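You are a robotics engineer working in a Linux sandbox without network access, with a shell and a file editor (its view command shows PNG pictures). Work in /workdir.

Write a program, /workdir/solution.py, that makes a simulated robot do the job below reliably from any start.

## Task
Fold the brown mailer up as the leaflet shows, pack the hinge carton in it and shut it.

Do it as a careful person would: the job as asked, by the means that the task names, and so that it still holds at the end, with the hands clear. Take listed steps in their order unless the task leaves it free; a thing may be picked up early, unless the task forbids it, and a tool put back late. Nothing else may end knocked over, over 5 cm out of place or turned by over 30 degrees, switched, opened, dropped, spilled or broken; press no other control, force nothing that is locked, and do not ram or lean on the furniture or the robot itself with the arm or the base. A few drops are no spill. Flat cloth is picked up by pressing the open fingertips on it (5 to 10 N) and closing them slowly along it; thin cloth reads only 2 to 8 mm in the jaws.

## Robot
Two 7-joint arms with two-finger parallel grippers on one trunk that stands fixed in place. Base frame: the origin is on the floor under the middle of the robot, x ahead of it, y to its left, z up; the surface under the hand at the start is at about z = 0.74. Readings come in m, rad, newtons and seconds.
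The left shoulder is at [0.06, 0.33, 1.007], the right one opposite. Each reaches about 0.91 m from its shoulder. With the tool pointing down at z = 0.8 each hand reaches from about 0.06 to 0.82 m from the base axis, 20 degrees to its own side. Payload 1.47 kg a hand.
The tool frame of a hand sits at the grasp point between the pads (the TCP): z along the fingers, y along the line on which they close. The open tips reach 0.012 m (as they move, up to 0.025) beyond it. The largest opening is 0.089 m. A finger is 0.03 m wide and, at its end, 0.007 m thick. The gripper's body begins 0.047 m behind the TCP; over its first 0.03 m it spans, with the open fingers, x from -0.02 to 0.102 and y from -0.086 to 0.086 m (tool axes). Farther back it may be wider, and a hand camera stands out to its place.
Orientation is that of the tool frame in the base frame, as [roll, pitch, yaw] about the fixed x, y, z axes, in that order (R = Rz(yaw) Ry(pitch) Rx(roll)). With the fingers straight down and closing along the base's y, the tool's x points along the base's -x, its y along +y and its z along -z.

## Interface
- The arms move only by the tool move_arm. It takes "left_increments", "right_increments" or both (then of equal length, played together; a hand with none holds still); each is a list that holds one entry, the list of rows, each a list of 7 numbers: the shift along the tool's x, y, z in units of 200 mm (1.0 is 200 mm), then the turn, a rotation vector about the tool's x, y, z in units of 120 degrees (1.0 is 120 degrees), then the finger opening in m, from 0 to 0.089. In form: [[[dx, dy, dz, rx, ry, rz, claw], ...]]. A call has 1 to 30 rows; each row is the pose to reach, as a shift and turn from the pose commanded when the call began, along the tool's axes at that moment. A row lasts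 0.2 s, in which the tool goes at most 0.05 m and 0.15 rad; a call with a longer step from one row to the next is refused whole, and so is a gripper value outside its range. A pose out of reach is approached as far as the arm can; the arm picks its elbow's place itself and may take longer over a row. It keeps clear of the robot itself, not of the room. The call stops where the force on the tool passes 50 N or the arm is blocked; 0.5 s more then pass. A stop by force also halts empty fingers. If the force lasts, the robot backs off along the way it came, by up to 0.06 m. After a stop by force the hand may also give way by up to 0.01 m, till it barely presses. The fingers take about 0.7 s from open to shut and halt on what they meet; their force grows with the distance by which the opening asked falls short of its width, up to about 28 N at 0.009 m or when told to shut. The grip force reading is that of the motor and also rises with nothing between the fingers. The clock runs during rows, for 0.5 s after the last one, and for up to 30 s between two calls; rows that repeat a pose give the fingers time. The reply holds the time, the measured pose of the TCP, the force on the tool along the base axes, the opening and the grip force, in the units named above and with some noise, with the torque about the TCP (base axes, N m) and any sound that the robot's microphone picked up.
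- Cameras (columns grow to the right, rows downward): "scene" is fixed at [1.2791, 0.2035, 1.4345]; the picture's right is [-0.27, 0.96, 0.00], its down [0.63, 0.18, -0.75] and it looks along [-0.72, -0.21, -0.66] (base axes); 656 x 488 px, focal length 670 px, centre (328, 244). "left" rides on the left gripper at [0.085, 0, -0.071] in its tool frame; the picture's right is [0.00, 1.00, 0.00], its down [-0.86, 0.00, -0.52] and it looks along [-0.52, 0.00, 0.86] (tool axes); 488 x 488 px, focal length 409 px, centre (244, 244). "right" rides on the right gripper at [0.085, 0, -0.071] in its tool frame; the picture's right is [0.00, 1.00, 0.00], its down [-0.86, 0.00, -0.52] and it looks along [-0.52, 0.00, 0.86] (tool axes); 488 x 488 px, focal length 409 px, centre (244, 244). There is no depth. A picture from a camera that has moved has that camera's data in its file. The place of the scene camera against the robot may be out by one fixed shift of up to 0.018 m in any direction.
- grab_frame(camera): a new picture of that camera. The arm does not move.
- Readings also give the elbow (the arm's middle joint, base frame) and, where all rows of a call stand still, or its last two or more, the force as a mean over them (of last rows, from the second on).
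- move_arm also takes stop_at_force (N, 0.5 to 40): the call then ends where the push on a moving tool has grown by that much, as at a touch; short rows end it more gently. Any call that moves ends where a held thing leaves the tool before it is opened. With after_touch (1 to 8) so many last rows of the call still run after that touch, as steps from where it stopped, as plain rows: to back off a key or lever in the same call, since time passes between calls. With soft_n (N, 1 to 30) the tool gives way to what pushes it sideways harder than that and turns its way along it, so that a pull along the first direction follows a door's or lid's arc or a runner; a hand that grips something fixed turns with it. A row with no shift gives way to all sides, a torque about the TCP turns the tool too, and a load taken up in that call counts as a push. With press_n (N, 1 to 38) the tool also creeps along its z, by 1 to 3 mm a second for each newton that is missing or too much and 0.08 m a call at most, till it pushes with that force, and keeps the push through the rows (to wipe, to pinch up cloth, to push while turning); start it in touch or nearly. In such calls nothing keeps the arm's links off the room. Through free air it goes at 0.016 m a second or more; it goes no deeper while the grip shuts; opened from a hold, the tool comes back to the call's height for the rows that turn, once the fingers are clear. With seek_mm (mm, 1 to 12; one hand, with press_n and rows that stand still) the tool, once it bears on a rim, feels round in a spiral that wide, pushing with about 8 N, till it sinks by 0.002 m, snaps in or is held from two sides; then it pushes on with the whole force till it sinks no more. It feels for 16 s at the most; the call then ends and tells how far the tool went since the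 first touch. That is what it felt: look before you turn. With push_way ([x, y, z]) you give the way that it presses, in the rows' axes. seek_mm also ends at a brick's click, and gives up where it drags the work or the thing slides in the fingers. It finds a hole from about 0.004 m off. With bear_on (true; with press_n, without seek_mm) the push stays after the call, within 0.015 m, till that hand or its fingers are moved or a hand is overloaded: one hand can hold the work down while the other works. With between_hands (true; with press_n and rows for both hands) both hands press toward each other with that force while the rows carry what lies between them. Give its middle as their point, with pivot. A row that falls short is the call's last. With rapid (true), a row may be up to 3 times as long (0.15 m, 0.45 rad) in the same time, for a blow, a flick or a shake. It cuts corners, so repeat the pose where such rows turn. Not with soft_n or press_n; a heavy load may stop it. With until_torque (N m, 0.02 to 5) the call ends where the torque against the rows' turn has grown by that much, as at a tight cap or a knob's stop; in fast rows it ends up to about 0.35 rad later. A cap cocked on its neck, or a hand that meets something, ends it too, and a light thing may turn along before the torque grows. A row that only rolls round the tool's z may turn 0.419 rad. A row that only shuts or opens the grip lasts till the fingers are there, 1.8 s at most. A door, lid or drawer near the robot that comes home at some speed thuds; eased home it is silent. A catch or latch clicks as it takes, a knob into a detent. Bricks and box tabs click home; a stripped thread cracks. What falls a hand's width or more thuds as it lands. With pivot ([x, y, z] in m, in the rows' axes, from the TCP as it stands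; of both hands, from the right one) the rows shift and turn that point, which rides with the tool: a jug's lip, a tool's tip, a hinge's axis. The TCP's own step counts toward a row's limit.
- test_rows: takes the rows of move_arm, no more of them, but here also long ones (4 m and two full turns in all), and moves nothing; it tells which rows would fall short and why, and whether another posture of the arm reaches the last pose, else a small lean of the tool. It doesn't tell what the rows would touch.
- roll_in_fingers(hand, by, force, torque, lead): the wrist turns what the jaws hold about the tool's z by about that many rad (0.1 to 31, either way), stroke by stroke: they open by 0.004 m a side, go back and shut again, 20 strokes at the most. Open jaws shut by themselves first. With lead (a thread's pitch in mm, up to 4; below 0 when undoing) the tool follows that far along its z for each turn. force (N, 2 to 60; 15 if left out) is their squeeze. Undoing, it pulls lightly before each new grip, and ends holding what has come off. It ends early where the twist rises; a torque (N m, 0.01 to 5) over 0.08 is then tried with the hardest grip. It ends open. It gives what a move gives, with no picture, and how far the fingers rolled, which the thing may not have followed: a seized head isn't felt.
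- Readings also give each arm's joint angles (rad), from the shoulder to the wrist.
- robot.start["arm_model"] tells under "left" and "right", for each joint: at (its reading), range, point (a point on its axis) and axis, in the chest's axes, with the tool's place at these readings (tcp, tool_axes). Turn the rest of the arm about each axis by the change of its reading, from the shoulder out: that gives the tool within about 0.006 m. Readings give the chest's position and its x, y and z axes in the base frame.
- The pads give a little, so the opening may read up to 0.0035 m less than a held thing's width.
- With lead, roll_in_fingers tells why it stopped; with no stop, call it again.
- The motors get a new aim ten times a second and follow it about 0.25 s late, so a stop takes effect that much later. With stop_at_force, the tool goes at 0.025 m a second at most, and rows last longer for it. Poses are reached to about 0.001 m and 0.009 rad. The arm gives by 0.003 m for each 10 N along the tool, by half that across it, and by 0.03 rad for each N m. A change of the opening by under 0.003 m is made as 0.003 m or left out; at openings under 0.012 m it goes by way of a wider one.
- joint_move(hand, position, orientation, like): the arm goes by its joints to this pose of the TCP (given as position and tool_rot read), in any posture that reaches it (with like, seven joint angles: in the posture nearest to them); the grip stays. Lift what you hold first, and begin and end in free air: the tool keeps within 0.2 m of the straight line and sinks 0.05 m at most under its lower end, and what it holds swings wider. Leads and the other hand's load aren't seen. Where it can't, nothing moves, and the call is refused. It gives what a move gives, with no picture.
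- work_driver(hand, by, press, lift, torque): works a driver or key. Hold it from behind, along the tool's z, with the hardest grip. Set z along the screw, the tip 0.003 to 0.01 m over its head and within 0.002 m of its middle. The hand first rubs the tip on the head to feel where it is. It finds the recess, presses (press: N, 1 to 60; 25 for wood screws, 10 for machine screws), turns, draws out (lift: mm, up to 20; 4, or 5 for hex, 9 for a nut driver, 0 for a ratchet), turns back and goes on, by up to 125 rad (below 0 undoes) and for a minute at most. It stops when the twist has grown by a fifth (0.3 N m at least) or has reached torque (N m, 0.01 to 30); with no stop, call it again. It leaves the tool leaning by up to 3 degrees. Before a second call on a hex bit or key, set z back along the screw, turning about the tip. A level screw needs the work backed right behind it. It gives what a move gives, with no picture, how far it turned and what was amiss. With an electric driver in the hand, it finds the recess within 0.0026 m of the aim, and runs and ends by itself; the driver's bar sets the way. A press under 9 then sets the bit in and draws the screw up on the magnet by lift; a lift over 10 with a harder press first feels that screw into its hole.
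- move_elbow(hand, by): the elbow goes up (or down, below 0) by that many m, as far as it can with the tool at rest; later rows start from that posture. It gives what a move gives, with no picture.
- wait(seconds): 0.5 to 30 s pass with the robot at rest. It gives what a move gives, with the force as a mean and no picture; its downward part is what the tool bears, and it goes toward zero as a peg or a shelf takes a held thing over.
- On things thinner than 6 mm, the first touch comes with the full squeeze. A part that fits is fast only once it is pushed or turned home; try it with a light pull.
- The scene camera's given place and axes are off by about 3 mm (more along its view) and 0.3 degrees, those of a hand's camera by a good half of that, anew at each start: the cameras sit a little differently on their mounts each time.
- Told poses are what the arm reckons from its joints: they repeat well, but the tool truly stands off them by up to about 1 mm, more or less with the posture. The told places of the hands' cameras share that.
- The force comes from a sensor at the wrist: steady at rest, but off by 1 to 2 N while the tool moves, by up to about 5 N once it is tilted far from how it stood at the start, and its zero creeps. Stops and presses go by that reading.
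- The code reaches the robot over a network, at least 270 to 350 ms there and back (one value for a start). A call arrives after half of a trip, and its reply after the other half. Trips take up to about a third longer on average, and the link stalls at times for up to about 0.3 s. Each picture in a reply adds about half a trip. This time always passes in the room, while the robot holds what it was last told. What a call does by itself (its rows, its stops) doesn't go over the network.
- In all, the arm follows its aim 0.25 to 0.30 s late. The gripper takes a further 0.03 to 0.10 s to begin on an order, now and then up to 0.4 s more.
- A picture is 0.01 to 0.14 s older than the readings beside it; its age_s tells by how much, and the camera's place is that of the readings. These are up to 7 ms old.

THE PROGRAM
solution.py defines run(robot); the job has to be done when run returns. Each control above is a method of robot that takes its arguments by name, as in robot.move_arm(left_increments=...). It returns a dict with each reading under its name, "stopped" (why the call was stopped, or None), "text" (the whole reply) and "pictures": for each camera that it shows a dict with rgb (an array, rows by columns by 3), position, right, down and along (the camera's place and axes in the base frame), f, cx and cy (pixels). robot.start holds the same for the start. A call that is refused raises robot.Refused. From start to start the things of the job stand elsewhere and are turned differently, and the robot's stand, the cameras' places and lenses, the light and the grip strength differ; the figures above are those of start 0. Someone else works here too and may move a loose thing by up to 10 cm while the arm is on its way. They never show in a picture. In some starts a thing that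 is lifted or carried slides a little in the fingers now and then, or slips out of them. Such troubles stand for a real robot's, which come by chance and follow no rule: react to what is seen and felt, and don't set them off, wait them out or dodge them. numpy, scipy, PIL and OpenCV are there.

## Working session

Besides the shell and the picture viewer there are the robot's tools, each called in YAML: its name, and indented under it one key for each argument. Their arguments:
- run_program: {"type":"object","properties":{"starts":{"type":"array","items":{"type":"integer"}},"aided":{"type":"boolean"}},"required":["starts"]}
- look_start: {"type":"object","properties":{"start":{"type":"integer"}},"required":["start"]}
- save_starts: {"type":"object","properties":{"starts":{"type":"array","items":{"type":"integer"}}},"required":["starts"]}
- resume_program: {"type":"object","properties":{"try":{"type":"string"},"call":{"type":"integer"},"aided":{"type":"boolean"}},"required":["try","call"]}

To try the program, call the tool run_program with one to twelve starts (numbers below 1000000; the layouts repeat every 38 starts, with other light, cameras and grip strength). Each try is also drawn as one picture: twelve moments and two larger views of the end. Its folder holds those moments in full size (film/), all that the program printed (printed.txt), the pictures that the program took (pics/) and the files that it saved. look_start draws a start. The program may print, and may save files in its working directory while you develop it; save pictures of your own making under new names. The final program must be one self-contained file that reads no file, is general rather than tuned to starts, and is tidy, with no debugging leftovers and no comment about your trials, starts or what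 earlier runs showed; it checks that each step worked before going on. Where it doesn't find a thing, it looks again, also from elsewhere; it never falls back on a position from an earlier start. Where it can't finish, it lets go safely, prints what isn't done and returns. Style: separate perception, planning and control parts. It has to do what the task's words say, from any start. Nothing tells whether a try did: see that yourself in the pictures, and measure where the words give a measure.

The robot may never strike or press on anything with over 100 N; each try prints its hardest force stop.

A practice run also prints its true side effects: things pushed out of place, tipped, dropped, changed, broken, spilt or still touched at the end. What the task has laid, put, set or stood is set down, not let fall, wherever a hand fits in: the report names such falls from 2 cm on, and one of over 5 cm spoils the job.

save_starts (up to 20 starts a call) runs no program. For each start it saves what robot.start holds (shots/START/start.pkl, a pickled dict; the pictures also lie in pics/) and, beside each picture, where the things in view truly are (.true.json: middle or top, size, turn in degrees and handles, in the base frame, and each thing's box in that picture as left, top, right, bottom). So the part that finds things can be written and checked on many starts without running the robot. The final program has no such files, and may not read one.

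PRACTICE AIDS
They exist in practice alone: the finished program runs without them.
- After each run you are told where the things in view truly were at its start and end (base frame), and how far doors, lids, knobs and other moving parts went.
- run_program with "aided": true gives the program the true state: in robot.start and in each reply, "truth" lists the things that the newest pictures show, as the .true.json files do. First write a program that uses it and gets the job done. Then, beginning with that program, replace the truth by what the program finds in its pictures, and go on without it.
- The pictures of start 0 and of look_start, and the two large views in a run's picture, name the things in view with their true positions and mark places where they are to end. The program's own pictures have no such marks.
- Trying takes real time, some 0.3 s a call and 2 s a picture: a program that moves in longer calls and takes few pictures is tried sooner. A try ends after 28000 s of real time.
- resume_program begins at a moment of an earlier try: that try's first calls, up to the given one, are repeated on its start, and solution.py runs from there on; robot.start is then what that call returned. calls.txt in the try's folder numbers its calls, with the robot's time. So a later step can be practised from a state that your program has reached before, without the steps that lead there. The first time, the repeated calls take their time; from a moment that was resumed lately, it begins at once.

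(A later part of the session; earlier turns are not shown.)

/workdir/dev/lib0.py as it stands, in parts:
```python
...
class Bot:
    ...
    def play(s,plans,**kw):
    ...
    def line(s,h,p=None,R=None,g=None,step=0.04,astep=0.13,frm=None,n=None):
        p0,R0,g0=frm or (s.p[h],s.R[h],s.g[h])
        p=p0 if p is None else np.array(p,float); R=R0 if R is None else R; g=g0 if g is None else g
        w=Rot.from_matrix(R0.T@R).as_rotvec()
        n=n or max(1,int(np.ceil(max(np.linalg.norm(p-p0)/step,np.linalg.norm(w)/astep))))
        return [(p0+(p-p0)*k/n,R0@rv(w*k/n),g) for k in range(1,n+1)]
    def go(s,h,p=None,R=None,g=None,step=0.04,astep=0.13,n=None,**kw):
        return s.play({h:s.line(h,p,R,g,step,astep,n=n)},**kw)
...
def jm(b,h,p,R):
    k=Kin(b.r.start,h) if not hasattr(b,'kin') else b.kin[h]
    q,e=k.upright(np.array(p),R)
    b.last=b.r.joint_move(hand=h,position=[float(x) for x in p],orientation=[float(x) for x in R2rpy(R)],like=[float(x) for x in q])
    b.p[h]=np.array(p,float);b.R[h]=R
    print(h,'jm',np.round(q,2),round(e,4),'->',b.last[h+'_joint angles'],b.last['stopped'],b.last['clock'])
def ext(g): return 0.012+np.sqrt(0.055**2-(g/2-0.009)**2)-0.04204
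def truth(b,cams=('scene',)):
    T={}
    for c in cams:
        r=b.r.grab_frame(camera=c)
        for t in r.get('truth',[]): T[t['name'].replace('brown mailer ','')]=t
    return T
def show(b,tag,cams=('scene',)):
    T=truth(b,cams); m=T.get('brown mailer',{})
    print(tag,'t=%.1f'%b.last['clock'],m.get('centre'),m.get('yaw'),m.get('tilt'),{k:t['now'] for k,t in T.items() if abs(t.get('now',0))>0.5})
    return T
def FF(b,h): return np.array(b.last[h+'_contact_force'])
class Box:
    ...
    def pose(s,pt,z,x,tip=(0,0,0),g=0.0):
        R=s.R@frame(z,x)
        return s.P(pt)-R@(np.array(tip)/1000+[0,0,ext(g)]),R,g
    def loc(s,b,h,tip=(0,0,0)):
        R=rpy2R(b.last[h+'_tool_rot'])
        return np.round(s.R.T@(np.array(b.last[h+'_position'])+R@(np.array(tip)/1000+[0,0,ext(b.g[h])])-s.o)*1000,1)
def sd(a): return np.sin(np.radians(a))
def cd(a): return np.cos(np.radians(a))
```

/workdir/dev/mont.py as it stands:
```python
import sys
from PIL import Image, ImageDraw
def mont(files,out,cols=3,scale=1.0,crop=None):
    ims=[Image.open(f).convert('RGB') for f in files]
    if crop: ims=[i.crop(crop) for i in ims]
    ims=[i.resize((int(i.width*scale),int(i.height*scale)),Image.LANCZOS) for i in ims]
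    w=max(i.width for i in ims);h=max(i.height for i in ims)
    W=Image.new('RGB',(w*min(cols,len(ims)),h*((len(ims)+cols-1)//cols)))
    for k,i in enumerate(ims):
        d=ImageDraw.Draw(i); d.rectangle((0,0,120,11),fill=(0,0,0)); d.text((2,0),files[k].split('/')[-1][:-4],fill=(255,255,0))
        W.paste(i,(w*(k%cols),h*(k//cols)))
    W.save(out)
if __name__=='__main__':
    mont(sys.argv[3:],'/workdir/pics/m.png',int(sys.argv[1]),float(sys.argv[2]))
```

run_program:
  starts: [24]
  aided: true

```text
start 24: the program ran to its end; ended at 50 s after 34 calls; force stops 0; side effects: rb box is still touched; picture: runs/007_start24/film.png
truly, at the start (base frame, m): brown mailer middle [0.566, 0.059, 0.741], turned -179.0 degrees; hinge carton middle [0.816, -0.001, 0.753], turned -17.0 degrees; brown mailer inside top [0.567, 0.055, 0.743], turned -179.0 degrees; mailer leaflet middle [0.55, -0.304, 0.873], turned 180.0 degrees; brown mailer right front ear middle [0.457, 0.132, 0.741], turned to -0.0 degrees (shut 90.0, open 0.0); brown mailer right wall top middle [0.424, 0.056, 0.741], turned to -0.0 degrees (shut 90.0, open 0.0); brown mailer right inner wall middle [0.396, 0.055, 0.741], turned to 0.0 degrees (shut 90.0, open 0.0); brown mailer right outer wall middle [0.452, 0.057, 0.741], turned to -0.0 degrees (shut 90.0, open 0.0); brown mailer front wall middle [0.565, 0.136, 0.741], turned to 0.0 degrees (shut 90.0, open 0.0); brown mailer right lid wing middle [0.475, -0.096, 0.741], turned to 0.0 degrees (shut 90.0, open 0.0); brown mailer tuck flap middle [0.572, -0.165, 0.741], turned to -0.0 degrees (shut 90.0, open 0.0); brown mailer right back ear middle [0.461, -0.019, 0.741], turned to 0.0 degrees (shut 90.0, open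 0.0); brown mailer lid middle [0.57, -0.093, 0.741], turned to -0.0 degrees (shut 90.0, open 0.0); brown mailer back wall middle [0.568, -0.018, 0.741], turned to -0.0 degrees (shut 90.0, open 0.0); brown mailer left front ear middle [0.672, 0.138, 0.741], turned to -0.0 degrees (shut 90.0, open 0.0); brown mailer left lid wing middle [0.665, -0.092, 0.741], turned to 0.0 degrees (shut 90.0, open 0.0)
truly, at the end (base frame, m): brown mailer middle [0.567, 0.059, 0.741], turned -179.0 degrees; hinge carton middle [0.816, -0.001, 0.753], turned -17.0 degrees; brown mailer inside top [0.567, 0.055, 0.743], turned -179.0 degrees; brown mailer front wall middle [0.566, 0.135, 0.742], turned to 0.8 degrees (shut 90.0, open 0.0); brown mailer right outer wall middle [0.453, 0.057, 0.742], turned to 0.0 degrees (shut 90.0, open 0.0); brown mailer right back ear middle [0.461, -0.018, 0.742], turned to 0.0 degrees (shut 90.0, open 0.0); brown mailer back wall middle [0.568, -0.019, 0.742], turned to 0.0 degrees (shut 90.0, open 0.0); brown mailer left front ear middle [0.673, 0.135, 0.742], turned to -0.0 degrees (shut 90.0, open 0.0); brown mailer right wall top middle [0.424, 0.057, 0.742], turned to -0.0 degrees (shut 90.0, open 0.0); brown mailer right front ear middle [0.459, 0.133, 0.742], turned to 0.0 degrees (shut 90.0, open 0.0); brown mailer right inner wall middle [0.396, 0.057, 0.742], turned to -0.0 degrees (shut 90.0, open 0.0); brown mailer right lid wing middle [0.474, -0.096, 0.742], turned to 0.0 degrees (shut 90.0, open 0.0); brown mailer left outer wall middle [0.681, 0.06, 0.742], turned to 0.0 degrees (shut 90.0, open 0.0); brown mailer lid middle [0.569, -0.094, 0.742], turned to -0.0 degrees (shut 90.0, open 0.0); brown mailer left wall top middle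 [0.71, 0.06, 0.742], turned to -0.0 degrees (shut 90.0, open 0.0); brown mailer left back ear middle [0.675, -0.016, 0.742], turned to 0.0 degrees (shut 90.0, open 0.0)
truly, parts that move: brown mailer right front ear turns from 90 (shut) to 0 (open) degrees: -0 at the start, -0 to -0 on the way, 0 at the end; brown mailer right wall top turns from 90 (shut) to 0 (open) degrees: -0 at the start, -0 to -0 on the way, -0 at the end; brown mailer right inner wall turns from 90 (shut) to 0 (open) degrees: 0 at the start, 0 to 0 on the way, -0 at the end; brown mailer right outer wall turns from 90 (shut) to 0 (open) degrees: -0 at the start, -0 to -0 on the way, 0 at the end; brown mailer front wall turns from 90 (shut) to 0 (open) degrees: 0 at the start, 0 to 2.4 on the way, 0.8 at the end; brown mailer right lid wing turns from 90 (shut) to 0 (open) degrees: 0 at the start, 0 to 0 on the way, 0 at the end; brown mailer tuck flap turns from 90 (shut) to 0 (open) degrees: -0 at the start, -0 to -0 on the way, -0 at the end; brown mailer right back ear turns from 90 (shut) to 0 (open) degrees: 0 at the start, 0 to 0 on the way, 0 at the end
right jm [ 0.71  0.25 -0.    1.78 -0.15  0.96  2.34] 0.0 -> [0.737, 0.25, -0.028, 1.782, -0.14, 0.963, 2.327] None 6.2
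5 [-49.5 -30.3   4.8] [-0.1  0.   0. ]
3 [-49.3 -30.2   3.7] [-0.9 -0.3  1.7]
1 [-49.4 -30.2   3.3] [-1.6 -1.2  5.4]
-1 [-49.4 -30.2   3.2] [-1.1 -1.3  6.6]
-2 [-49.3 -30.2   3.2] [-1.7 -2.1  8.4]
left jm [0.27 0.3  0.   1.66 0.   1.18 0.3 ] 0.0 -> [0.276, 0.305, -0.002, 1.658, -0.002, 1.18, 0.302] None 18.5
1 [ 35.1 112.2   0.9] [0.  0.2 0.2]
0 [ 35.3 112.5   0.2] [0.  0.1 0.2]
-1 [ 34.8 112.5  -0.7] [0.1 0.  0.2]
-2 [ 34.8 112.5  -1.5] [0.3 0.  0.4]
-3 [ 34.8 112.5  -1.5] [0.  0.3 2.3]
-4 [ 34.8 112.5  -1.6] [-0.5  0.6  4.3]
-2 [ 34.8 112.5  -1.5] [0.2 0.3 2.7]
106 [ 34.5 106.   -1.4] [0.1 0.3 0.1] [-1.5 -1.7  8.4]
104 [ 35.  104.6  -1.6] [0.1 0.5 0.3] [-1.5 -1.9  8.5]
103 [ 35.4 104.4  -1.6] [-0.3  2.6  2.4] [-1.5 -1.7  8.3]
102 [ 35.4 104.3  -1.6] [1.1 3.8 0.7] [-1.4 -1.7  8.5]
101 [ 35.9 103.6  -1.4] [1.2 4.5 0.9] [-1.5 -2.   8.5]
100 [ 36.2 103.2  -1.4] [1.  4.8 1. ] [-1.6 -2.   8.6]
99 [ 36.  102.5  -1.5] [2.  5.8 0.8] [-1.7 -2.1  8.5]
2 [ 36.2 102.5  -0.7] [ 2.7  5.2 -0.4]
2 t=40.9 [0.567, 0.059, 0.741] -179.0 0 {'front wall': 0.8}
4 [ 35.9 102.4   0.8] [ 2.7  5.2 -0.7]
4 t=42.4 [0.567, 0.059, 0.741] -179.0 0 {'front wall': 2.4}
10 [35.  97.7  5.8] [0.1 0.  0.1]
10 t=44.3 [0.567, 0.058, 0.741] -179.0 0 {'front wall': 0.8}
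20 [34.9 95.9 14.5] [0.2 0.3 0. ]
20 t=46.9 [0.567, 0.059, 0.741] -179.0 0 {'front wall': 0.8}
30 [35.3 92.7 22.4] [0.  0.1 0. ]
30 t=49.2 [0.567, 0.059, 0.741] -179.0 0 {'front wall': 0.8}
```

```bash
cd /workdir; sed -i "s/def ext(g): return 0.012+/def ext(g): return 0.0105+/" dev/lib0.py; cat > dev/e3.py <<'E'
def run(robot):
    b=Bot(robot); B=Box(0.5663,0.0593,np.radians(1.3))
    H=lambda z:B.pose([0,-30,z],[0,0.15,-1],[0,-1,0],g=0.08)
    p,R,g=H(200)
    jm(b,'right',p,R)
    b.go('right',*H(15))
    for z in (4,-2,-6):
        b.go('right',*H(z),n=2)
        print(z,B.loc(b,'right'),FF(b,'right'))
    X=[1,0,0]  # tool y = -v
    tip=(0,7,0)
    p,R,g=B.pose([30,112,200],[0,0,-1],X,tip); jm(b,'left',p,R)
    b.go('left',*B.pose([30,112,10],[0,0,-1],X,tip))
    b.go('left',*B.pose([30,108,-0.5],[0,0,-1],X,tip),n=4)
    z0=-0.5
    for v in (103,101,99,97):
        b.go('left',*B.pose([30,v,z0],[0,0,-1],X,tip),n=3)
        print(v,B.loc(b,'left',tip),FF(b,'left'),FF(b,'right'))
    def P(th,r,a,dz=0): return B.pose([30,51.5+r*cd(th),z0+51*sd(th)+dz],[0,-sd(a),-cd(a)],X,tip)
    r0=97-51.5
    for th in (2,4,6,8,11,14,18,24,30):
        b.play({'left':b.line('left',*P(th,r0,0),n=3)})
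        print(th,B.loc(b,'left',tip),FF(b,'left'),end=' '); show(b,'')
E
cat dev/lib0.py dev/e3.py > solution.py
```

```text
(no output)
```

run_program:
  starts: [24]
  aided: true

```text
start 24: the program ran to its end; ended at 45 s after 30 calls; force stops 0; side effects: rb box is still touched; rb box front is still touched; picture: runs/008_start24/film.png
truly, at the start (base frame, m): brown mailer middle [0.566, 0.059, 0.741], turned -179.0 degrees; hinge carton middle [0.816, -0.001, 0.753], turned -17.0 degrees; brown mailer inside top [0.567, 0.055, 0.743], turned -179.0 degrees; mailer leaflet middle [0.55, -0.304, 0.873], turned 180.0 degrees; brown mailer right front ear middle [0.457, 0.132, 0.741], turned to -0.0 degrees (shut 90.0, open 0.0); brown mailer right wall top middle [0.424, 0.056, 0.741], turned to -0.0 degrees (shut 90.0, open 0.0); brown mailer right inner wall middle [0.396, 0.055, 0.741], turned to 0.0 degrees (shut 90.0, open 0.0); brown mailer right outer wall middle [0.452, 0.057, 0.741], turned to -0.0 degrees (shut 90.0, open 0.0); brown mailer front wall middle [0.565, 0.136, 0.741], turned to 0.0 degrees (shut 90.0, open 0.0); brown mailer right lid wing middle [0.475, -0.096, 0.741], turned to 0.0 degrees (shut 90.0, open 0.0); brown mailer tuck flap middle [0.572, -0.165, 0.741], turned to -0.0 degrees (shut 90.0, open 0.0); brown mailer right back ear middle [0.461, -0.019, 0.741], turned to 0.0 degrees (shut 90.0, open 0.0); brown mailer lid middle [0.57, -0.093, 0.741], turned to -0.0 degrees (shut 90.0, open 0.0); brown mailer back wall middle [0.568, -0.018, 0.741], turned to -0.0 degrees (shut 90.0, open 0.0); brown mailer left front ear middle [0.672, 0.138, 0.741], turned to -0.0 degrees (shut 90.0,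 open 0.0); brown mailer left lid wing middle [0.665, -0.092, 0.741], turned to 0.0 degrees (shut 90.0, open 0.0)
truly, at the end (base frame, m): brown mailer middle [0.568, 0.059, 0.747], turned -179.0 degrees; hinge carton middle [0.816, -0.001, 0.753], turned -17.0 degrees; brown mailer inside top [0.568, 0.055, 0.748], turned -179.0 degrees; brown mailer back wall middle [0.569, -0.018, 0.741], turned to 6.2 degrees (shut 90.0, open 0.0); brown mailer front wall middle [0.566, 0.135, 0.758], turned to 7.3 degrees (shut 90.0, open 0.0); brown mailer left front ear middle [0.674, 0.136, 0.758], turned to -0.0 degrees (shut 90.0, open 0.0); brown mailer left back ear middle [0.677, -0.014, 0.741], turned to 0.0 degrees (shut 90.0, open 0.0); brown mailer left outer wall middle [0.682, 0.061, 0.747], turned to 0.7 degrees (shut 90.0, open 0.0); brown mailer right back ear middle [0.462, -0.018, 0.741], turned to 0.1 degrees (shut 90.0, open 0.0); brown mailer right outer wall middle [0.454, 0.057, 0.747], turned to 0.9 degrees (shut 90.0, open 0.0); brown mailer lid middle [0.571, -0.093, 0.742], turned to -0.0 degrees (shut 90.0, open 0.0); brown mailer right front ear middle [0.459, 0.132, 0.758], turned to 0.0 degrees (shut 90.0, open 0.0); brown mailer left wall top middle [0.711, 0.062, 0.748], turned to -0.0 degrees (shut 90.0, open 0.0); brown mailer right wall top middle [0.425, 0.056, 0.748], turned to -0.0 degrees (shut 90.0, open 0.0); brown mailer left lid wing middle [0.666, -0.092, 0.742], turned to -0.0 degrees (shut 90.0, open 0.0); brown mailer right lid wing middle [0.476, -0.096, 0.742], turned to 0.0 degrees (shut 90.0, open 0.0)
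truly, parts that move: brown mailer right front ear turns from 90 (shut) to 0 (open) degrees: -0 at the start, -0 to -0 on the way, 0 at the end; brown mailer right wall top turns from 90 (shut) to 0 (open) degrees: -0 at the start, -0 to -0 on the way, -0 at the end; brown mailer right inner wall turns from 90 (shut) to 0 (open) degrees: 0 at the start, 0 to 0 on the way, 0 at the end; brown mailer right outer wall turns from 90 (shut) to 0 (open) degrees: -0 at the start, -0 to 0.9 on the way, 0.9 at the end; brown mailer front wall turns from 90 (shut) to 0 (open) degrees: 0 at the start, 0 to 7.3 on the way, 7.3 at the end; brown mailer right lid wing turns from 90 (shut) to 0 (open) degrees: 0 at the start, 0 to 0 on the way, 0 at the end; brown mailer tuck flap turns from 90 (shut) to 0 (open) degrees: -0 at the start, -0 to -0 on the way, -0 at the end; brown mailer right back ear turns from 90 (shut) to 0 (open) degrees: 0 at the start, 0 to 0.1 on the way, 0.1 at the end
right jm [0.56 0.46 0.01 1.48 0.14 1.12 2.06] 0.0 -> [0.595, 0.463, -0.028, 1.484, 0.152, 1.122, 2.059] None 6.0
4 [  0.5 -30.    6.6] [-0.7 -0.7  3.7]
-2 [  1.2 -29.8   5.7] [-4.4 -3.5 13.1]
-6 [  1.7 -29.6   5.3] [-4.9 -4.1 16.9]
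left jm [ 0.28  0.29  0.    1.69 -0.    1.17  0.3 ] 0.0 -> [0.281, 0.284, -0.005, 1.691, -0.002, 1.164, 0.3] None 16.5
103 [ 2.990e+01  1.038e+02 -1.000e-01] [0.4 1.5 2.3] [-4.  -3.5 16.6]
101 [ 29.8 103.5  -0.2] [-0.7  3.7  3.1] [-4.  -3.4 16.8]
99 [ 2.980e+01  1.032e+02 -1.000e-01] [-0.5  6.   3.5] [-4.  -3.3 16.4]
97 [ 2.990e+01  1.031e+02 -1.000e-01] [-1.2  7.2  3.9] [-3.8 -3.2 16.6]
2 [ 2.99e+01  1.03e+02 -1.00e-01] [0.5 6.6 0.4]  t=28.1 [0.568, 0.06, 0.741] -179.0 0 {}
4 [ 29.8 102.8   1.2] [ 1.1  6.4 -0.5]  t=30.1 [0.568, 0.06, 0.741] -179.0 0 {'front wall': 1.4}
6 [ 30.1 102.9   2.4] [ 1.3  6.3 -0.6]  t=32.2 [0.568, 0.06, 0.742] -179.0 0 {'front wall': 2.7}
8 [ 30.3 102.9   4.1] [ 1.3  6.3 -0.8]  t=34.1 [0.568, 0.06, 0.742] -179.0 1 {'front wall': 3.2, 'back wall': 0.6}
11 [ 30.5 102.3   6.4] [ 0.6  7.2 -0.7]  t=36.1 [0.568, 0.06, 0.743] -179.0 1 {'front wall': 3.9, 'back wall': 1.2}
14 [ 30.3 102.1   9.4] [ 1.5  7.6 -0.8]  t=38.2 [0.568, 0.06, 0.743] -179.0 2 {'back wall': 2.2, 'front wall': 4.5}
18 [ 30.3 101.8  13.4] [ 1.4  7.2 -0.9]  t=40.1 [0.568, 0.06, 0.744] -179.0 3 {'back wall': 3.4, 'front wall': 5.1}
24 [ 30.3 100.9  18.1] [ 1.3  8.3 -0.5]  t=42.0 [0.568, 0.059, 0.746] -179.0 5 {'back wall': 4.8, 'front wall': 6.2, 'right outer wall': 0.7}
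30 [30.6 99.9 22.9] [ 0.4  9.4 -0.3]  t=43.9 [0.568, 0.059, 0.747] -179.0 6 {'back wall': 6.2, 'front wall': 7.3, 'left outer wall': 0.7, 'right outer wall': 0.9}
```

```bash
cd /workdir; sed -i "1a np.set_printoptions(precision=2,suppress=True,linewidth=200)" dev/lib0.py; cat > dev/e3.py <<'E'
def run(robot):
    b=Bot(robot); B=Box(0.5663,0.0593,np.radians(1.3))
    H=lambda z:B.pose([0,-2,z],[0,0.25,-1],[0,-1,0],g=0.08)
    p,R,g=H(200)
    jm(b,'right',p,R)
    b.go('right',*H(15))
    for z in (5,-6):
        b.go('right',*H(z),n=4)
        print(z,B.loc(b,'right'),FF(b,'right'))
    X=[1,0,0]  # tool y = -v
    tip=(0,7,0); U=0
    p,R,g=B.pose([U,112,200],[0,0,-1],X,tip); jm(b,'left',p,R)
    b.go('left',*B.pose([U,112,10],[0,0,-1],X,tip))
    b.go('left',*B.pose([U,108,-0.5],[0,0,-1],X,tip),n=4)
    z0=-0.5
    b.go('left',*B.pose([U,97,z0],[0,0,-1],X,tip),n=6)
    def P(th,r,a,dz=0): return B.pose([U,51.5+r*cd(th),z0+51*sd(th)+dz],[0,-sd(a),-cd(a)],X,tip)
    r0=97-51.5
    for th in (6,12,18,24,30):
        b.play({'left':b.line('left',*P(th,r0,max(0,th-12)*1.5),n=4)})
        print(th,B.loc(b,'left',tip),FF(b,'left'),end=' '); show(b,'')
    def P2(th,r=40,a=45): return B.pose([U,51.5+r*cd(th)+1.5*sd(th),1.5+r*sd(th)-1.5*cd(th)],[0,-sd(a),-cd(a)],X,tip)
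    cur=30
    for top in (45,60,90,110,130):
        b.play({'left':b.line('left',*P2(cur),step=0.004,astep=0.06)+[P2(t) for t in range(cur,top+1,5)]+[P2(top)]*3})
        print(top,B.loc(b,'left',tip),FF(b,'left'),end=' '); show(b,'held')
        cur=max(10,top-70)
        b.play({'left':[P2(t) for t in range(top,cur-1,-5)]})
        print(FF(b,'left'),end=' ');show(b,'free')
    robot.wait(seconds=10); show(b,'later')
E
cat dev/lib0.py dev/e3.py > solution.py
```

```text
(no output)
```

run_program:
  starts: [24]
  aided: true

```text
start 24: the program ran to its end; ended at 89 s after 40 calls; force stops 0; side effects: rb box is still touched; picture: runs/009_start24/film.png
truly, at the start (base frame, m): brown mailer middle [0.566, 0.059, 0.741], turned -179.0 degrees; hinge carton middle [0.816, -0.001, 0.753], turned -17.0 degrees; brown mailer inside top [0.567, 0.055, 0.743], turned -179.0 degrees; mailer leaflet middle [0.55, -0.304, 0.873], turned 180.0 degrees; brown mailer right front ear middle [0.457, 0.132, 0.741], turned to -0.0 degrees (shut 90.0, open 0.0); brown mailer right wall top middle [0.424, 0.056, 0.741], turned to -0.0 degrees (shut 90.0, open 0.0); brown mailer right inner wall middle [0.396, 0.055, 0.741], turned to 0.0 degrees (shut 90.0, open 0.0); brown mailer right outer wall middle [0.452, 0.057, 0.741], turned to -0.0 degrees (shut 90.0, open 0.0); brown mailer front wall middle [0.565, 0.136, 0.741], turned to 0.0 degrees (shut 90.0, open 0.0); brown mailer right lid wing middle [0.475, -0.096, 0.741], turned to 0.0 degrees (shut 90.0, open 0.0); brown mailer tuck flap middle [0.572, -0.165, 0.741], turned to -0.0 degrees (shut 90.0, open 0.0); brown mailer right back ear middle [0.461, -0.019, 0.741], turned to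 0.0 degrees (shut 90.0, open 0.0); brown mailer lid middle [0.57, -0.093, 0.741], turned to -0.0 degrees (shut 90.0, open 0.0); brown mailer back wall middle [0.568, -0.018, 0.741], turned to -0.0 degrees (shut 90.0, open 0.0); brown mailer left front ear middle [0.672, 0.138, 0.741], turned to -0.0 degrees (shut 90.0, open 0.0); brown mailer left lid wing middle [0.665, -0.092, 0.741], turned to 0.0 degrees (shut 90.0, open 0.0)
truly, at the end (base frame, m): brown mailer middle [0.568, 0.06, 0.741], turned -179.0 degrees; hinge carton middle [0.816, -0.001, 0.753], turned -17.0 degrees; brown mailer inside top [0.568, 0.056, 0.743], turned -179.0 degrees; brown mailer front wall middle [0.566, 0.137, 0.741], turned to 0.0 degrees (shut 90.0, open 0.0); brown mailer back wall middle [0.57, -0.017, 0.741], turned to 0.0 degrees (shut 90.0, open 0.0); brown mailer left outer wall middle [0.682, 0.063, 0.741], turned to 0.0 degrees (shut 90.0, open 0.0); brown mailer right front ear middle [0.459, 0.134, 0.742], turned to 0.0 degrees (shut 90.0, open 0.0); brown mailer right outer wall middle [0.454, 0.058, 0.742], turned to 0.0 degrees (shut 90.0, open 0.0); brown mailer left front ear middle [0.673, 0.138, 0.742], turned to 0.0 degrees (shut 90.0, open 0.0); brown mailer left back ear middle [0.677, -0.013, 0.742], turned to 0.0 degrees (shut 90.0, open 0.0); brown mailer right back ear middle [0.462, -0.018, 0.742], turned to 0.0 degrees (shut 90.0, open 0.0); brown mailer left wall top middle [0.711, 0.063, 0.742], turned to -0.0 degrees (shut 90.0, open 0.0); brown mailer right wall top middle [0.425, 0.057, 0.742], turned to -0.0 degrees (shut 90.0, open 0.0); brown mailer lid middle [0.571, -0.092, 0.742], turned to -0.0 degrees (shut 90.0, open 0.0); brown mailer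 left inner wall middle [0.739, 0.064, 0.742], turned to -0.0 degrees (shut 90.0, open 0.0); brown mailer right inner wall middle [0.397, 0.057, 0.742], turned to -0.0 degrees (shut 90.0, open 0.0)
truly, parts that move: brown mailer right front ear turns from 90 (shut) to 0 (open) degrees: -0 at the start, -0 to -0 on the way, 0 at the end; brown mailer right wall top turns from 90 (shut) to 0 (open) degrees: -0 at the start, -0 to -0 on the way, -0 at the end; brown mailer right inner wall turns from 90 (shut) to 0 (open) degrees: 0 at the start, 0 to 0 on the way, -0 at the end; brown mailer right outer wall turns from 90 (shut) to 0 (open) degrees: -0 at the start, -0 to -0 on the way, 0 at the end; brown mailer front wall turns from 90 (shut) to 0 (open) degrees: 0 at the start, 0 to 9.1 on the way, 0 at the end; brown mailer right lid wing turns from 90 (shut) to 0 (open) degrees: 0 at the start, 0 to 0 on the way, 0 at the end; brown mailer tuck flap turns from 90 (shut) to 0 (open) degrees: -0 at the start, -0 to -0 on the way, -0 at the end; brown mailer right back ear turns from 90 (shut) to 0 (open) degrees: 0 at the start, 0 to 0 on the way, 0 at the end
right jm [0.57 0.48 0.02 1.48 0.23 1.06 2.03] 0.0 -> [0.581, 0.478, 0.002, 1.48, 0.239, 1.065, 2.025] None 5.9
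5 [ 0.9 -1.8  8. ] [-0.6 -0.8  4.3]
-6 [ 1.9 -1.5  6.4] [-4.8 -4.6 19.5]
left jm [0.29 0.19 0.   1.82 0.   1.13 0.32] 0.0 -> [0.302, 0.188, -0.01, 1.822, 0.002, 1.129, 0.314] None 16.0
6 [ -0.3 103.1   3. ] [-0.1  8.1 -0.7]  t=23.4 [0.567, 0.06, 0.741] -179.0 0 {'front wall': 3.3}
12 [ -0.2 102.1   7.8] [ 0.5  7.8 -1.9]  t=25.6 [0.567, 0.06, 0.741] -179.0 0 {'front wall': 9.1}
18 [ 0.  94.4 15.6] [ 0.1 -0.2  0.2]  t=27.9 [0.567, 0.06, 0.741] -179.0 0 {}
24 [ 0.1 93.3 20.4] [ 0.   0.5 -0.3]  t=30.0 [0.567, 0.06, 0.741] -179.0 0 {}
30 [-0.3 90.8 25.5] [0.  0.2 0.2]  t=32.2 [0.567, 0.06, 0.741] -179.0 0 {}
45 [ 0.  80.8 29.4] [ 0.1  0.3 -0.1] held t=36.1 [0.567, 0.06, 0.741] -179.0 0 {}
[-2.5  1.   7.8] free t=39.1 [0.567, 0.06, 0.741] -179.0 0 {}
60 [-0.5 73.  35.4] [-0.2  0.4  0.2] held t=43.5 [0.567, 0.06, 0.741] -179.0 0 {}
[-1.5 -0.3  7.1] free t=47.0 [0.567, 0.06, 0.741] -179.0 0 {}
90 [-0.4 53.  42. ] [0.  0.4 0.3] held t=52.7 [0.567, 0.06, 0.741] -179.0 0 {}
[-0.1  0.2  0.3] free t=57.0 [0.567, 0.06, 0.741] -179.0 0 {}
110 [-0.6 39.  39.5] [-0.1  0.5  0.2] held t=63.0 [0.568, 0.06, 0.741] -179.0 0 {}
[-0.1  0.3  0.1] free t=67.3 [0.568, 0.06, 0.741] -179.0 0 {}
130 [-0.5 27.1 33.3] [0.  0.5 0.3] held t=73.3 [0.568, 0.06, 0.741] -179.0 0 {}
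[0.1 0.2 0.3] free t=77.6 [0.568, 0.06, 0.741] -179.0 0 {}
later t=77.6 [0.568, 0.06, 0.741] -179.0 0 {}
```

```bash
cd /workdir; cat > dev/e3.py <<'E'
def run(robot):
    b=Bot(robot); B=Box(0.5663,0.0593,np.radians(1.3))
    H=lambda z:B.pose([0,-2,z],[0,0.25,-1],[0,-1,0],g=0.08)
    p,R,g=H(200)
    jm(b,'right',p,R)
    b.go('right',*H(15))
    for z in (5,-10):
        b.go('right',*H(z),n=4)
        print(z,B.loc(b,'right'),FF(b,'right'))
    X=[1,0,0]  # tool y = -v
    tip=(0,7,0); U=0
    p,R,g=B.pose([U,112,200],[0,0,-1],X,tip); jm(b,'left',p,R)
    b.go('left',*B.pose([U,112,10],[0,0,-1],X,tip))
    b.go('left',*B.pose([U,108,-0.5],[0,0,-1],X,tip),n=4)
    z0=-0.5
    b.go('left',*B.pose([U,94,z0],[0,0,-1],X,tip),n=6)
    def P(th,d): return B.pose([U,51.5+51*cd(th)-d,z0+51*sd(th)],[0,0,-1],X,tip)
    for th in (6,12,18,24,30,36,45):
        b.play({'left':b.line('left',*P(th,8.5),n=4)})
        print(th,B.loc(b,'left',tip),FF(b,'left'),end=' '); show(b,'')
    def P2(th,r=40,a=45): return B.pose([U,51.5+r*cd(th)+1.5*sd(th),1.5+r*sd(th)-1.5*cd(th)],[0,-sd(a),-cd(a)],X,tip)
    cur=50
    for top in (60,90,110,130):
        b.play({'left':b.line('left',*P2(cur),step=0.004,astep=0.06)+[P2(t) for t in range(cur,top+1,5)]+[P2(top)]*3})
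        print(top,B.loc(b,'left',tip),FF(b,'left'),end=' '); show(b,'held')
        cur=max(25,top-70)
        b.play({'left':[P2(t) for t in range(top,cur-1,-5)]})
        print(FF(b,'left'),end=' ');show(b,'free')
    robot.wait(seconds=10); show(b,'later')
E
cat dev/lib0.py dev/e3.py > solution.py
```

```text
(no output)
```

run_program:
  starts: [24]
  aided: true

```text
start 24: the program ran to its end; ended at 87 s after 40 calls; force stops 0; side effects: rb box is still touched; picture: runs/010_start24/film.png
truly, at the start (base frame, m): brown mailer middle [0.566, 0.059, 0.741], turned -179.0 degrees; hinge carton middle [0.816, -0.001, 0.753], turned -17.0 degrees; brown mailer inside top [0.567, 0.055, 0.743], turned -179.0 degrees; mailer leaflet middle [0.55, -0.304, 0.873], turned 180.0 degrees; brown mailer right front ear middle [0.457, 0.132, 0.741], turned to -0.0 degrees (shut 90.0, open 0.0); brown mailer right wall top middle [0.424, 0.056, 0.741], turned to -0.0 degrees (shut 90.0, open 0.0); brown mailer right inner wall middle [0.396, 0.055, 0.741], turned to 0.0 degrees (shut 90.0, open 0.0); brown mailer right outer wall middle [0.452, 0.057, 0.741], turned to -0.0 degrees (shut 90.0, open 0.0); brown mailer front wall middle [0.565, 0.136, 0.741], turned to 0.0 degrees (shut 90.0, open 0.0); brown mailer right lid wing middle [0.475, -0.096, 0.741], turned to 0.0 degrees (shut 90.0, open 0.0); brown mailer tuck flap middle [0.572, -0.165, 0.741], turned to -0.0 degrees (shut 90.0, open 0.0); brown mailer right back ear middle [0.461, -0.019, 0.741], turned to 0.0 degrees (shut 90.0, open 0.0); brown mailer lid middle [0.57, -0.093, 0.741], turned to -0.0 degrees (shut 90.0, open 0.0); brown mailer back wall middle [0.568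, -0.018, 0.741], turned to -0.0 degrees (shut 90.0, open 0.0); brown mailer left front ear middle [0.672, 0.138, 0.741], turned to -0.0 degrees (shut 90.0, open 0.0); brown mailer left lid wing middle [0.665, -0.092, 0.741], turned to 0.0 degrees (shut 90.0, open 0.0)
truly, at the end (base frame, m): brown mailer middle [0.57, 0.059, 0.741], turned -180.0 degrees; hinge carton middle [0.816, -0.001, 0.753], turned -17.0 degrees; brown mailer inside top [0.57, 0.055, 0.743], turned -180.0 degrees; brown mailer front wall middle [0.57, 0.119, 0.765], turned to 68.8 degrees (shut 90.0, open 0.0); brown mailer back wall middle [0.571, -0.018, 0.741], turned to 0.0 degrees (shut 90.0, open 0.0); brown mailer right front ear middle [0.462, 0.118, 0.764], turned to 0.0 degrees (shut 90.0, open 0.0); brown mailer left outer wall middle [0.684, 0.06, 0.742], turned to 0.0 degrees (shut 90.0, open 0.0); brown mailer right outer wall middle [0.456, 0.058, 0.742], turned to 0.1 degrees (shut 90.0, open 0.0); brown mailer left front ear middle [0.677, 0.12, 0.764], turned to 0.0 degrees (shut 90.0, open 0.0); brown mailer left back ear middle [0.678, -0.016, 0.742], turned to 0.0 degrees (shut 90.0, open 0.0); brown mailer right back ear middle [0.464, -0.018, 0.742], turned to 0.1 degrees (shut 90.0, open 0.0); brown mailer left wall top middle [0.713, 0.06, 0.742], turned to -0.0 degrees (shut 90.0, open 0.0); brown mailer right wall top middle [0.427, 0.057, 0.742], turned to -0.0 degrees (shut 90.0, open 0.0); brown mailer lid middle [0.571, -0.094, 0.742], turned to -0.0 degrees (shut 90.0, open 0.0); brown mailer left inner wall middle [0.741, 0.06, 0.742], turned to -0.0 degrees (shut 90.0, open 0.0); brown mailer right inner wall middle [0.399, 0.057, 0.742], turned to -0.0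 degrees (shut 90.0, open 0.0)
truly, parts that move: brown mailer right front ear turns from 90 (shut) to 0 (open) degrees: -0 at the start, -0 to -0 on the way, 0 at the end; brown mailer right wall top turns from 90 (shut) to 0 (open) degrees: -0 at the start, -0 to -0 on the way, -0 at the end; brown mailer right inner wall turns from 90 (shut) to 0 (open) degrees: 0 at the start, 0 to 0 on the way, -0 at the end; brown mailer right outer wall turns from 90 (shut) to 0 (open) degrees: -0 at the start, -0 to 0.1 on the way, 0.1 at the end; brown mailer front wall turns from 90 (shut) to 0 (open) degrees: 0 at the start, 0 to 127.9 on the way, 68.8 at the end; brown mailer right lid wing turns from 90 (shut) to 0 (open) degrees: 0 at the start, 0 to 0 on the way, 0 at the end; brown mailer tuck flap turns from 90 (shut) to 0 (open) degrees: -0 at the start, -0 to -0 on the way, -0 at the end; brown mailer right back ear turns from 90 (shut) to 0 (open) degrees: 0 at the start, 0 to 0.1 on the way, 0.1 at the end
right jm [0.57 0.48 0.02 1.48 0.23 1.06 2.03] 0.0 -> [0.593, 0.48, -0.017, 1.478, 0.251, 1.068, 2.016] None 5.9
5 [ 0.8 -1.8  7.8] [-0.8 -0.9  4.3]
-10 [ 2.4 -1.3  6.2] [-7.3 -6.1 24.3]
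left jm [0.29 0.19 0.   1.82 0.   1.13 0.32] 0.0 -> [0.318, 0.194, -0.026, 1.813, 0.005, 1.136, 0.309] None 15.6
6 [ -0.3 102.6   2.3] [ 0.3 11.  -0.4]  t=24.4 [0.567, 0.06, 0.741] -179.0 0 {'front wall': 2.5}
12 [  0.1 102.    7.3] [ 0.5 10.5 -1.2]  t=26.6 [0.567, 0.06, 0.741] -179.0 0 {'front wall': 8.2}
18 [ -0.1 101.   12.5] [ 1.1 10.2 -2. ]  t=28.8 [0.567, 0.06, 0.741] -179.0 0 {'front wall': 14.1}
24 [ 0.3 99.5 16.8] [ 0.  11.5 -1. ]  t=30.9 [0.568, 0.06, 0.741] -179.0 0 {'front wall': 19.5}
30 [ 0.3 96.5 23.3] [-0.3 11.   0.2]  t=33.0 [0.568, 0.059, 0.741] -179.0 0 {'front wall': 27.6}
36 [ 0.5 93.7 28.2] [-1.1 11.5  2. ]  t=35.1 [0.568, 0.059, 0.741] -179.0 0 {'front wall': 33.9}
45 [ 0.7 87.7 35.5] [-1.2 10.3  3.9]  t=37.3 [0.568, 0.059, 0.741] -179.0 0 {'front wall': 45.0}
60 [ 3.4 84.6 39.1] [-3.2 14.8  9.7] held t=42.6 [0.569, 0.058, 0.741] -180.0 0 {'front wall': 47.8}
[ 0.4 11.6  4.6] free t=45.6 [0.569, 0.058, 0.741] -180.0 0 {'front wall': 19.5}
90 [ 1.  55.9 42.3] [-0.3  4.8  1.9] held t=50.5 [0.569, 0.058, 0.741] -180.0 0 {'front wall': 84.9}
[1.4 2.3 2.4] free t=54.6 [0.569, 0.058, 0.741] -180.0 0 {'front wall': 33.1}
110 [-0.4 40.3 40.6] [-0.8  3.9  2.3] held t=60.4 [0.569, 0.058, 0.741] -180.0 0 {'front wall': 107.2}
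[0.5 0.6 0.9] free t=64.7 [0.569, 0.058, 0.741] -179.0 0 {'front wall': 46.7}
130 [-0.4 27.8 34. ] [-2.1  3.5  2. ] held t=70.6 [0.57, 0.058, 0.741] -179.0 0 {'front wall': 127.9}
[0.  0.2 0.3] free t=74.9 [0.57, 0.058, 0.741] -179.0 0 {'front wall': 68.8}
later t=74.9 [0.57, 0.059, 0.741] -180.0 0 {'front wall': 68.8}
```

```bash
cd /workdir
cat > dev/t2.py <<'E'
import pickle,numpy as np,cv2,json
out=[]
for s in (24,32,33,3,11,12):
    p=pickle.load(open(f'shots/{s}/start.pkl','rb'))['pictures']['scene']
    S=450;X,Y=np.meshgrid(np.arange(1.15,0.05,-1/S),np.arange(0.5,-0.55,-1/S),indexing='ij')
    d=np.stack([X,Y,X*0+0.74],-1)-p['position']; z=d@p['along']; a=p['cx']+p['f']*(d@p['right'])/z; b=p['cy']+p['f']*(d@p['down'])/z
    im=np.ascontiguousarray(cv2.remap(p['rgb'],(a-.5).astype('f4'),(b-.5).astype('f4'),cv2.INTER_LINEAR)[...,::-1])
    for x in np.arange(0.1,1.15,0.1):
        cv2.putText(im,'%.1f'%x,(0,int((1.15-x)*S)+4),0,0.4,(0,0,255),1)
        for y in np.arange(-0.5,0.5,0.1): cv2.circle(im,(int((0.5-y)*S),int((1.15-x)*S)),1 if abs(y)>.01 else 3,(0,0,255),-1)
    cv2.putText(im,str(s),(40,20),0,0.7,(0,255,255),2); out.append(im)
cv2.imwrite('pics/m.png',np.vstack([np.hstack(out[:3]),np.hstack(out[3:])]))
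E
python3 dev/t2.py
```

```text
(no output)
```

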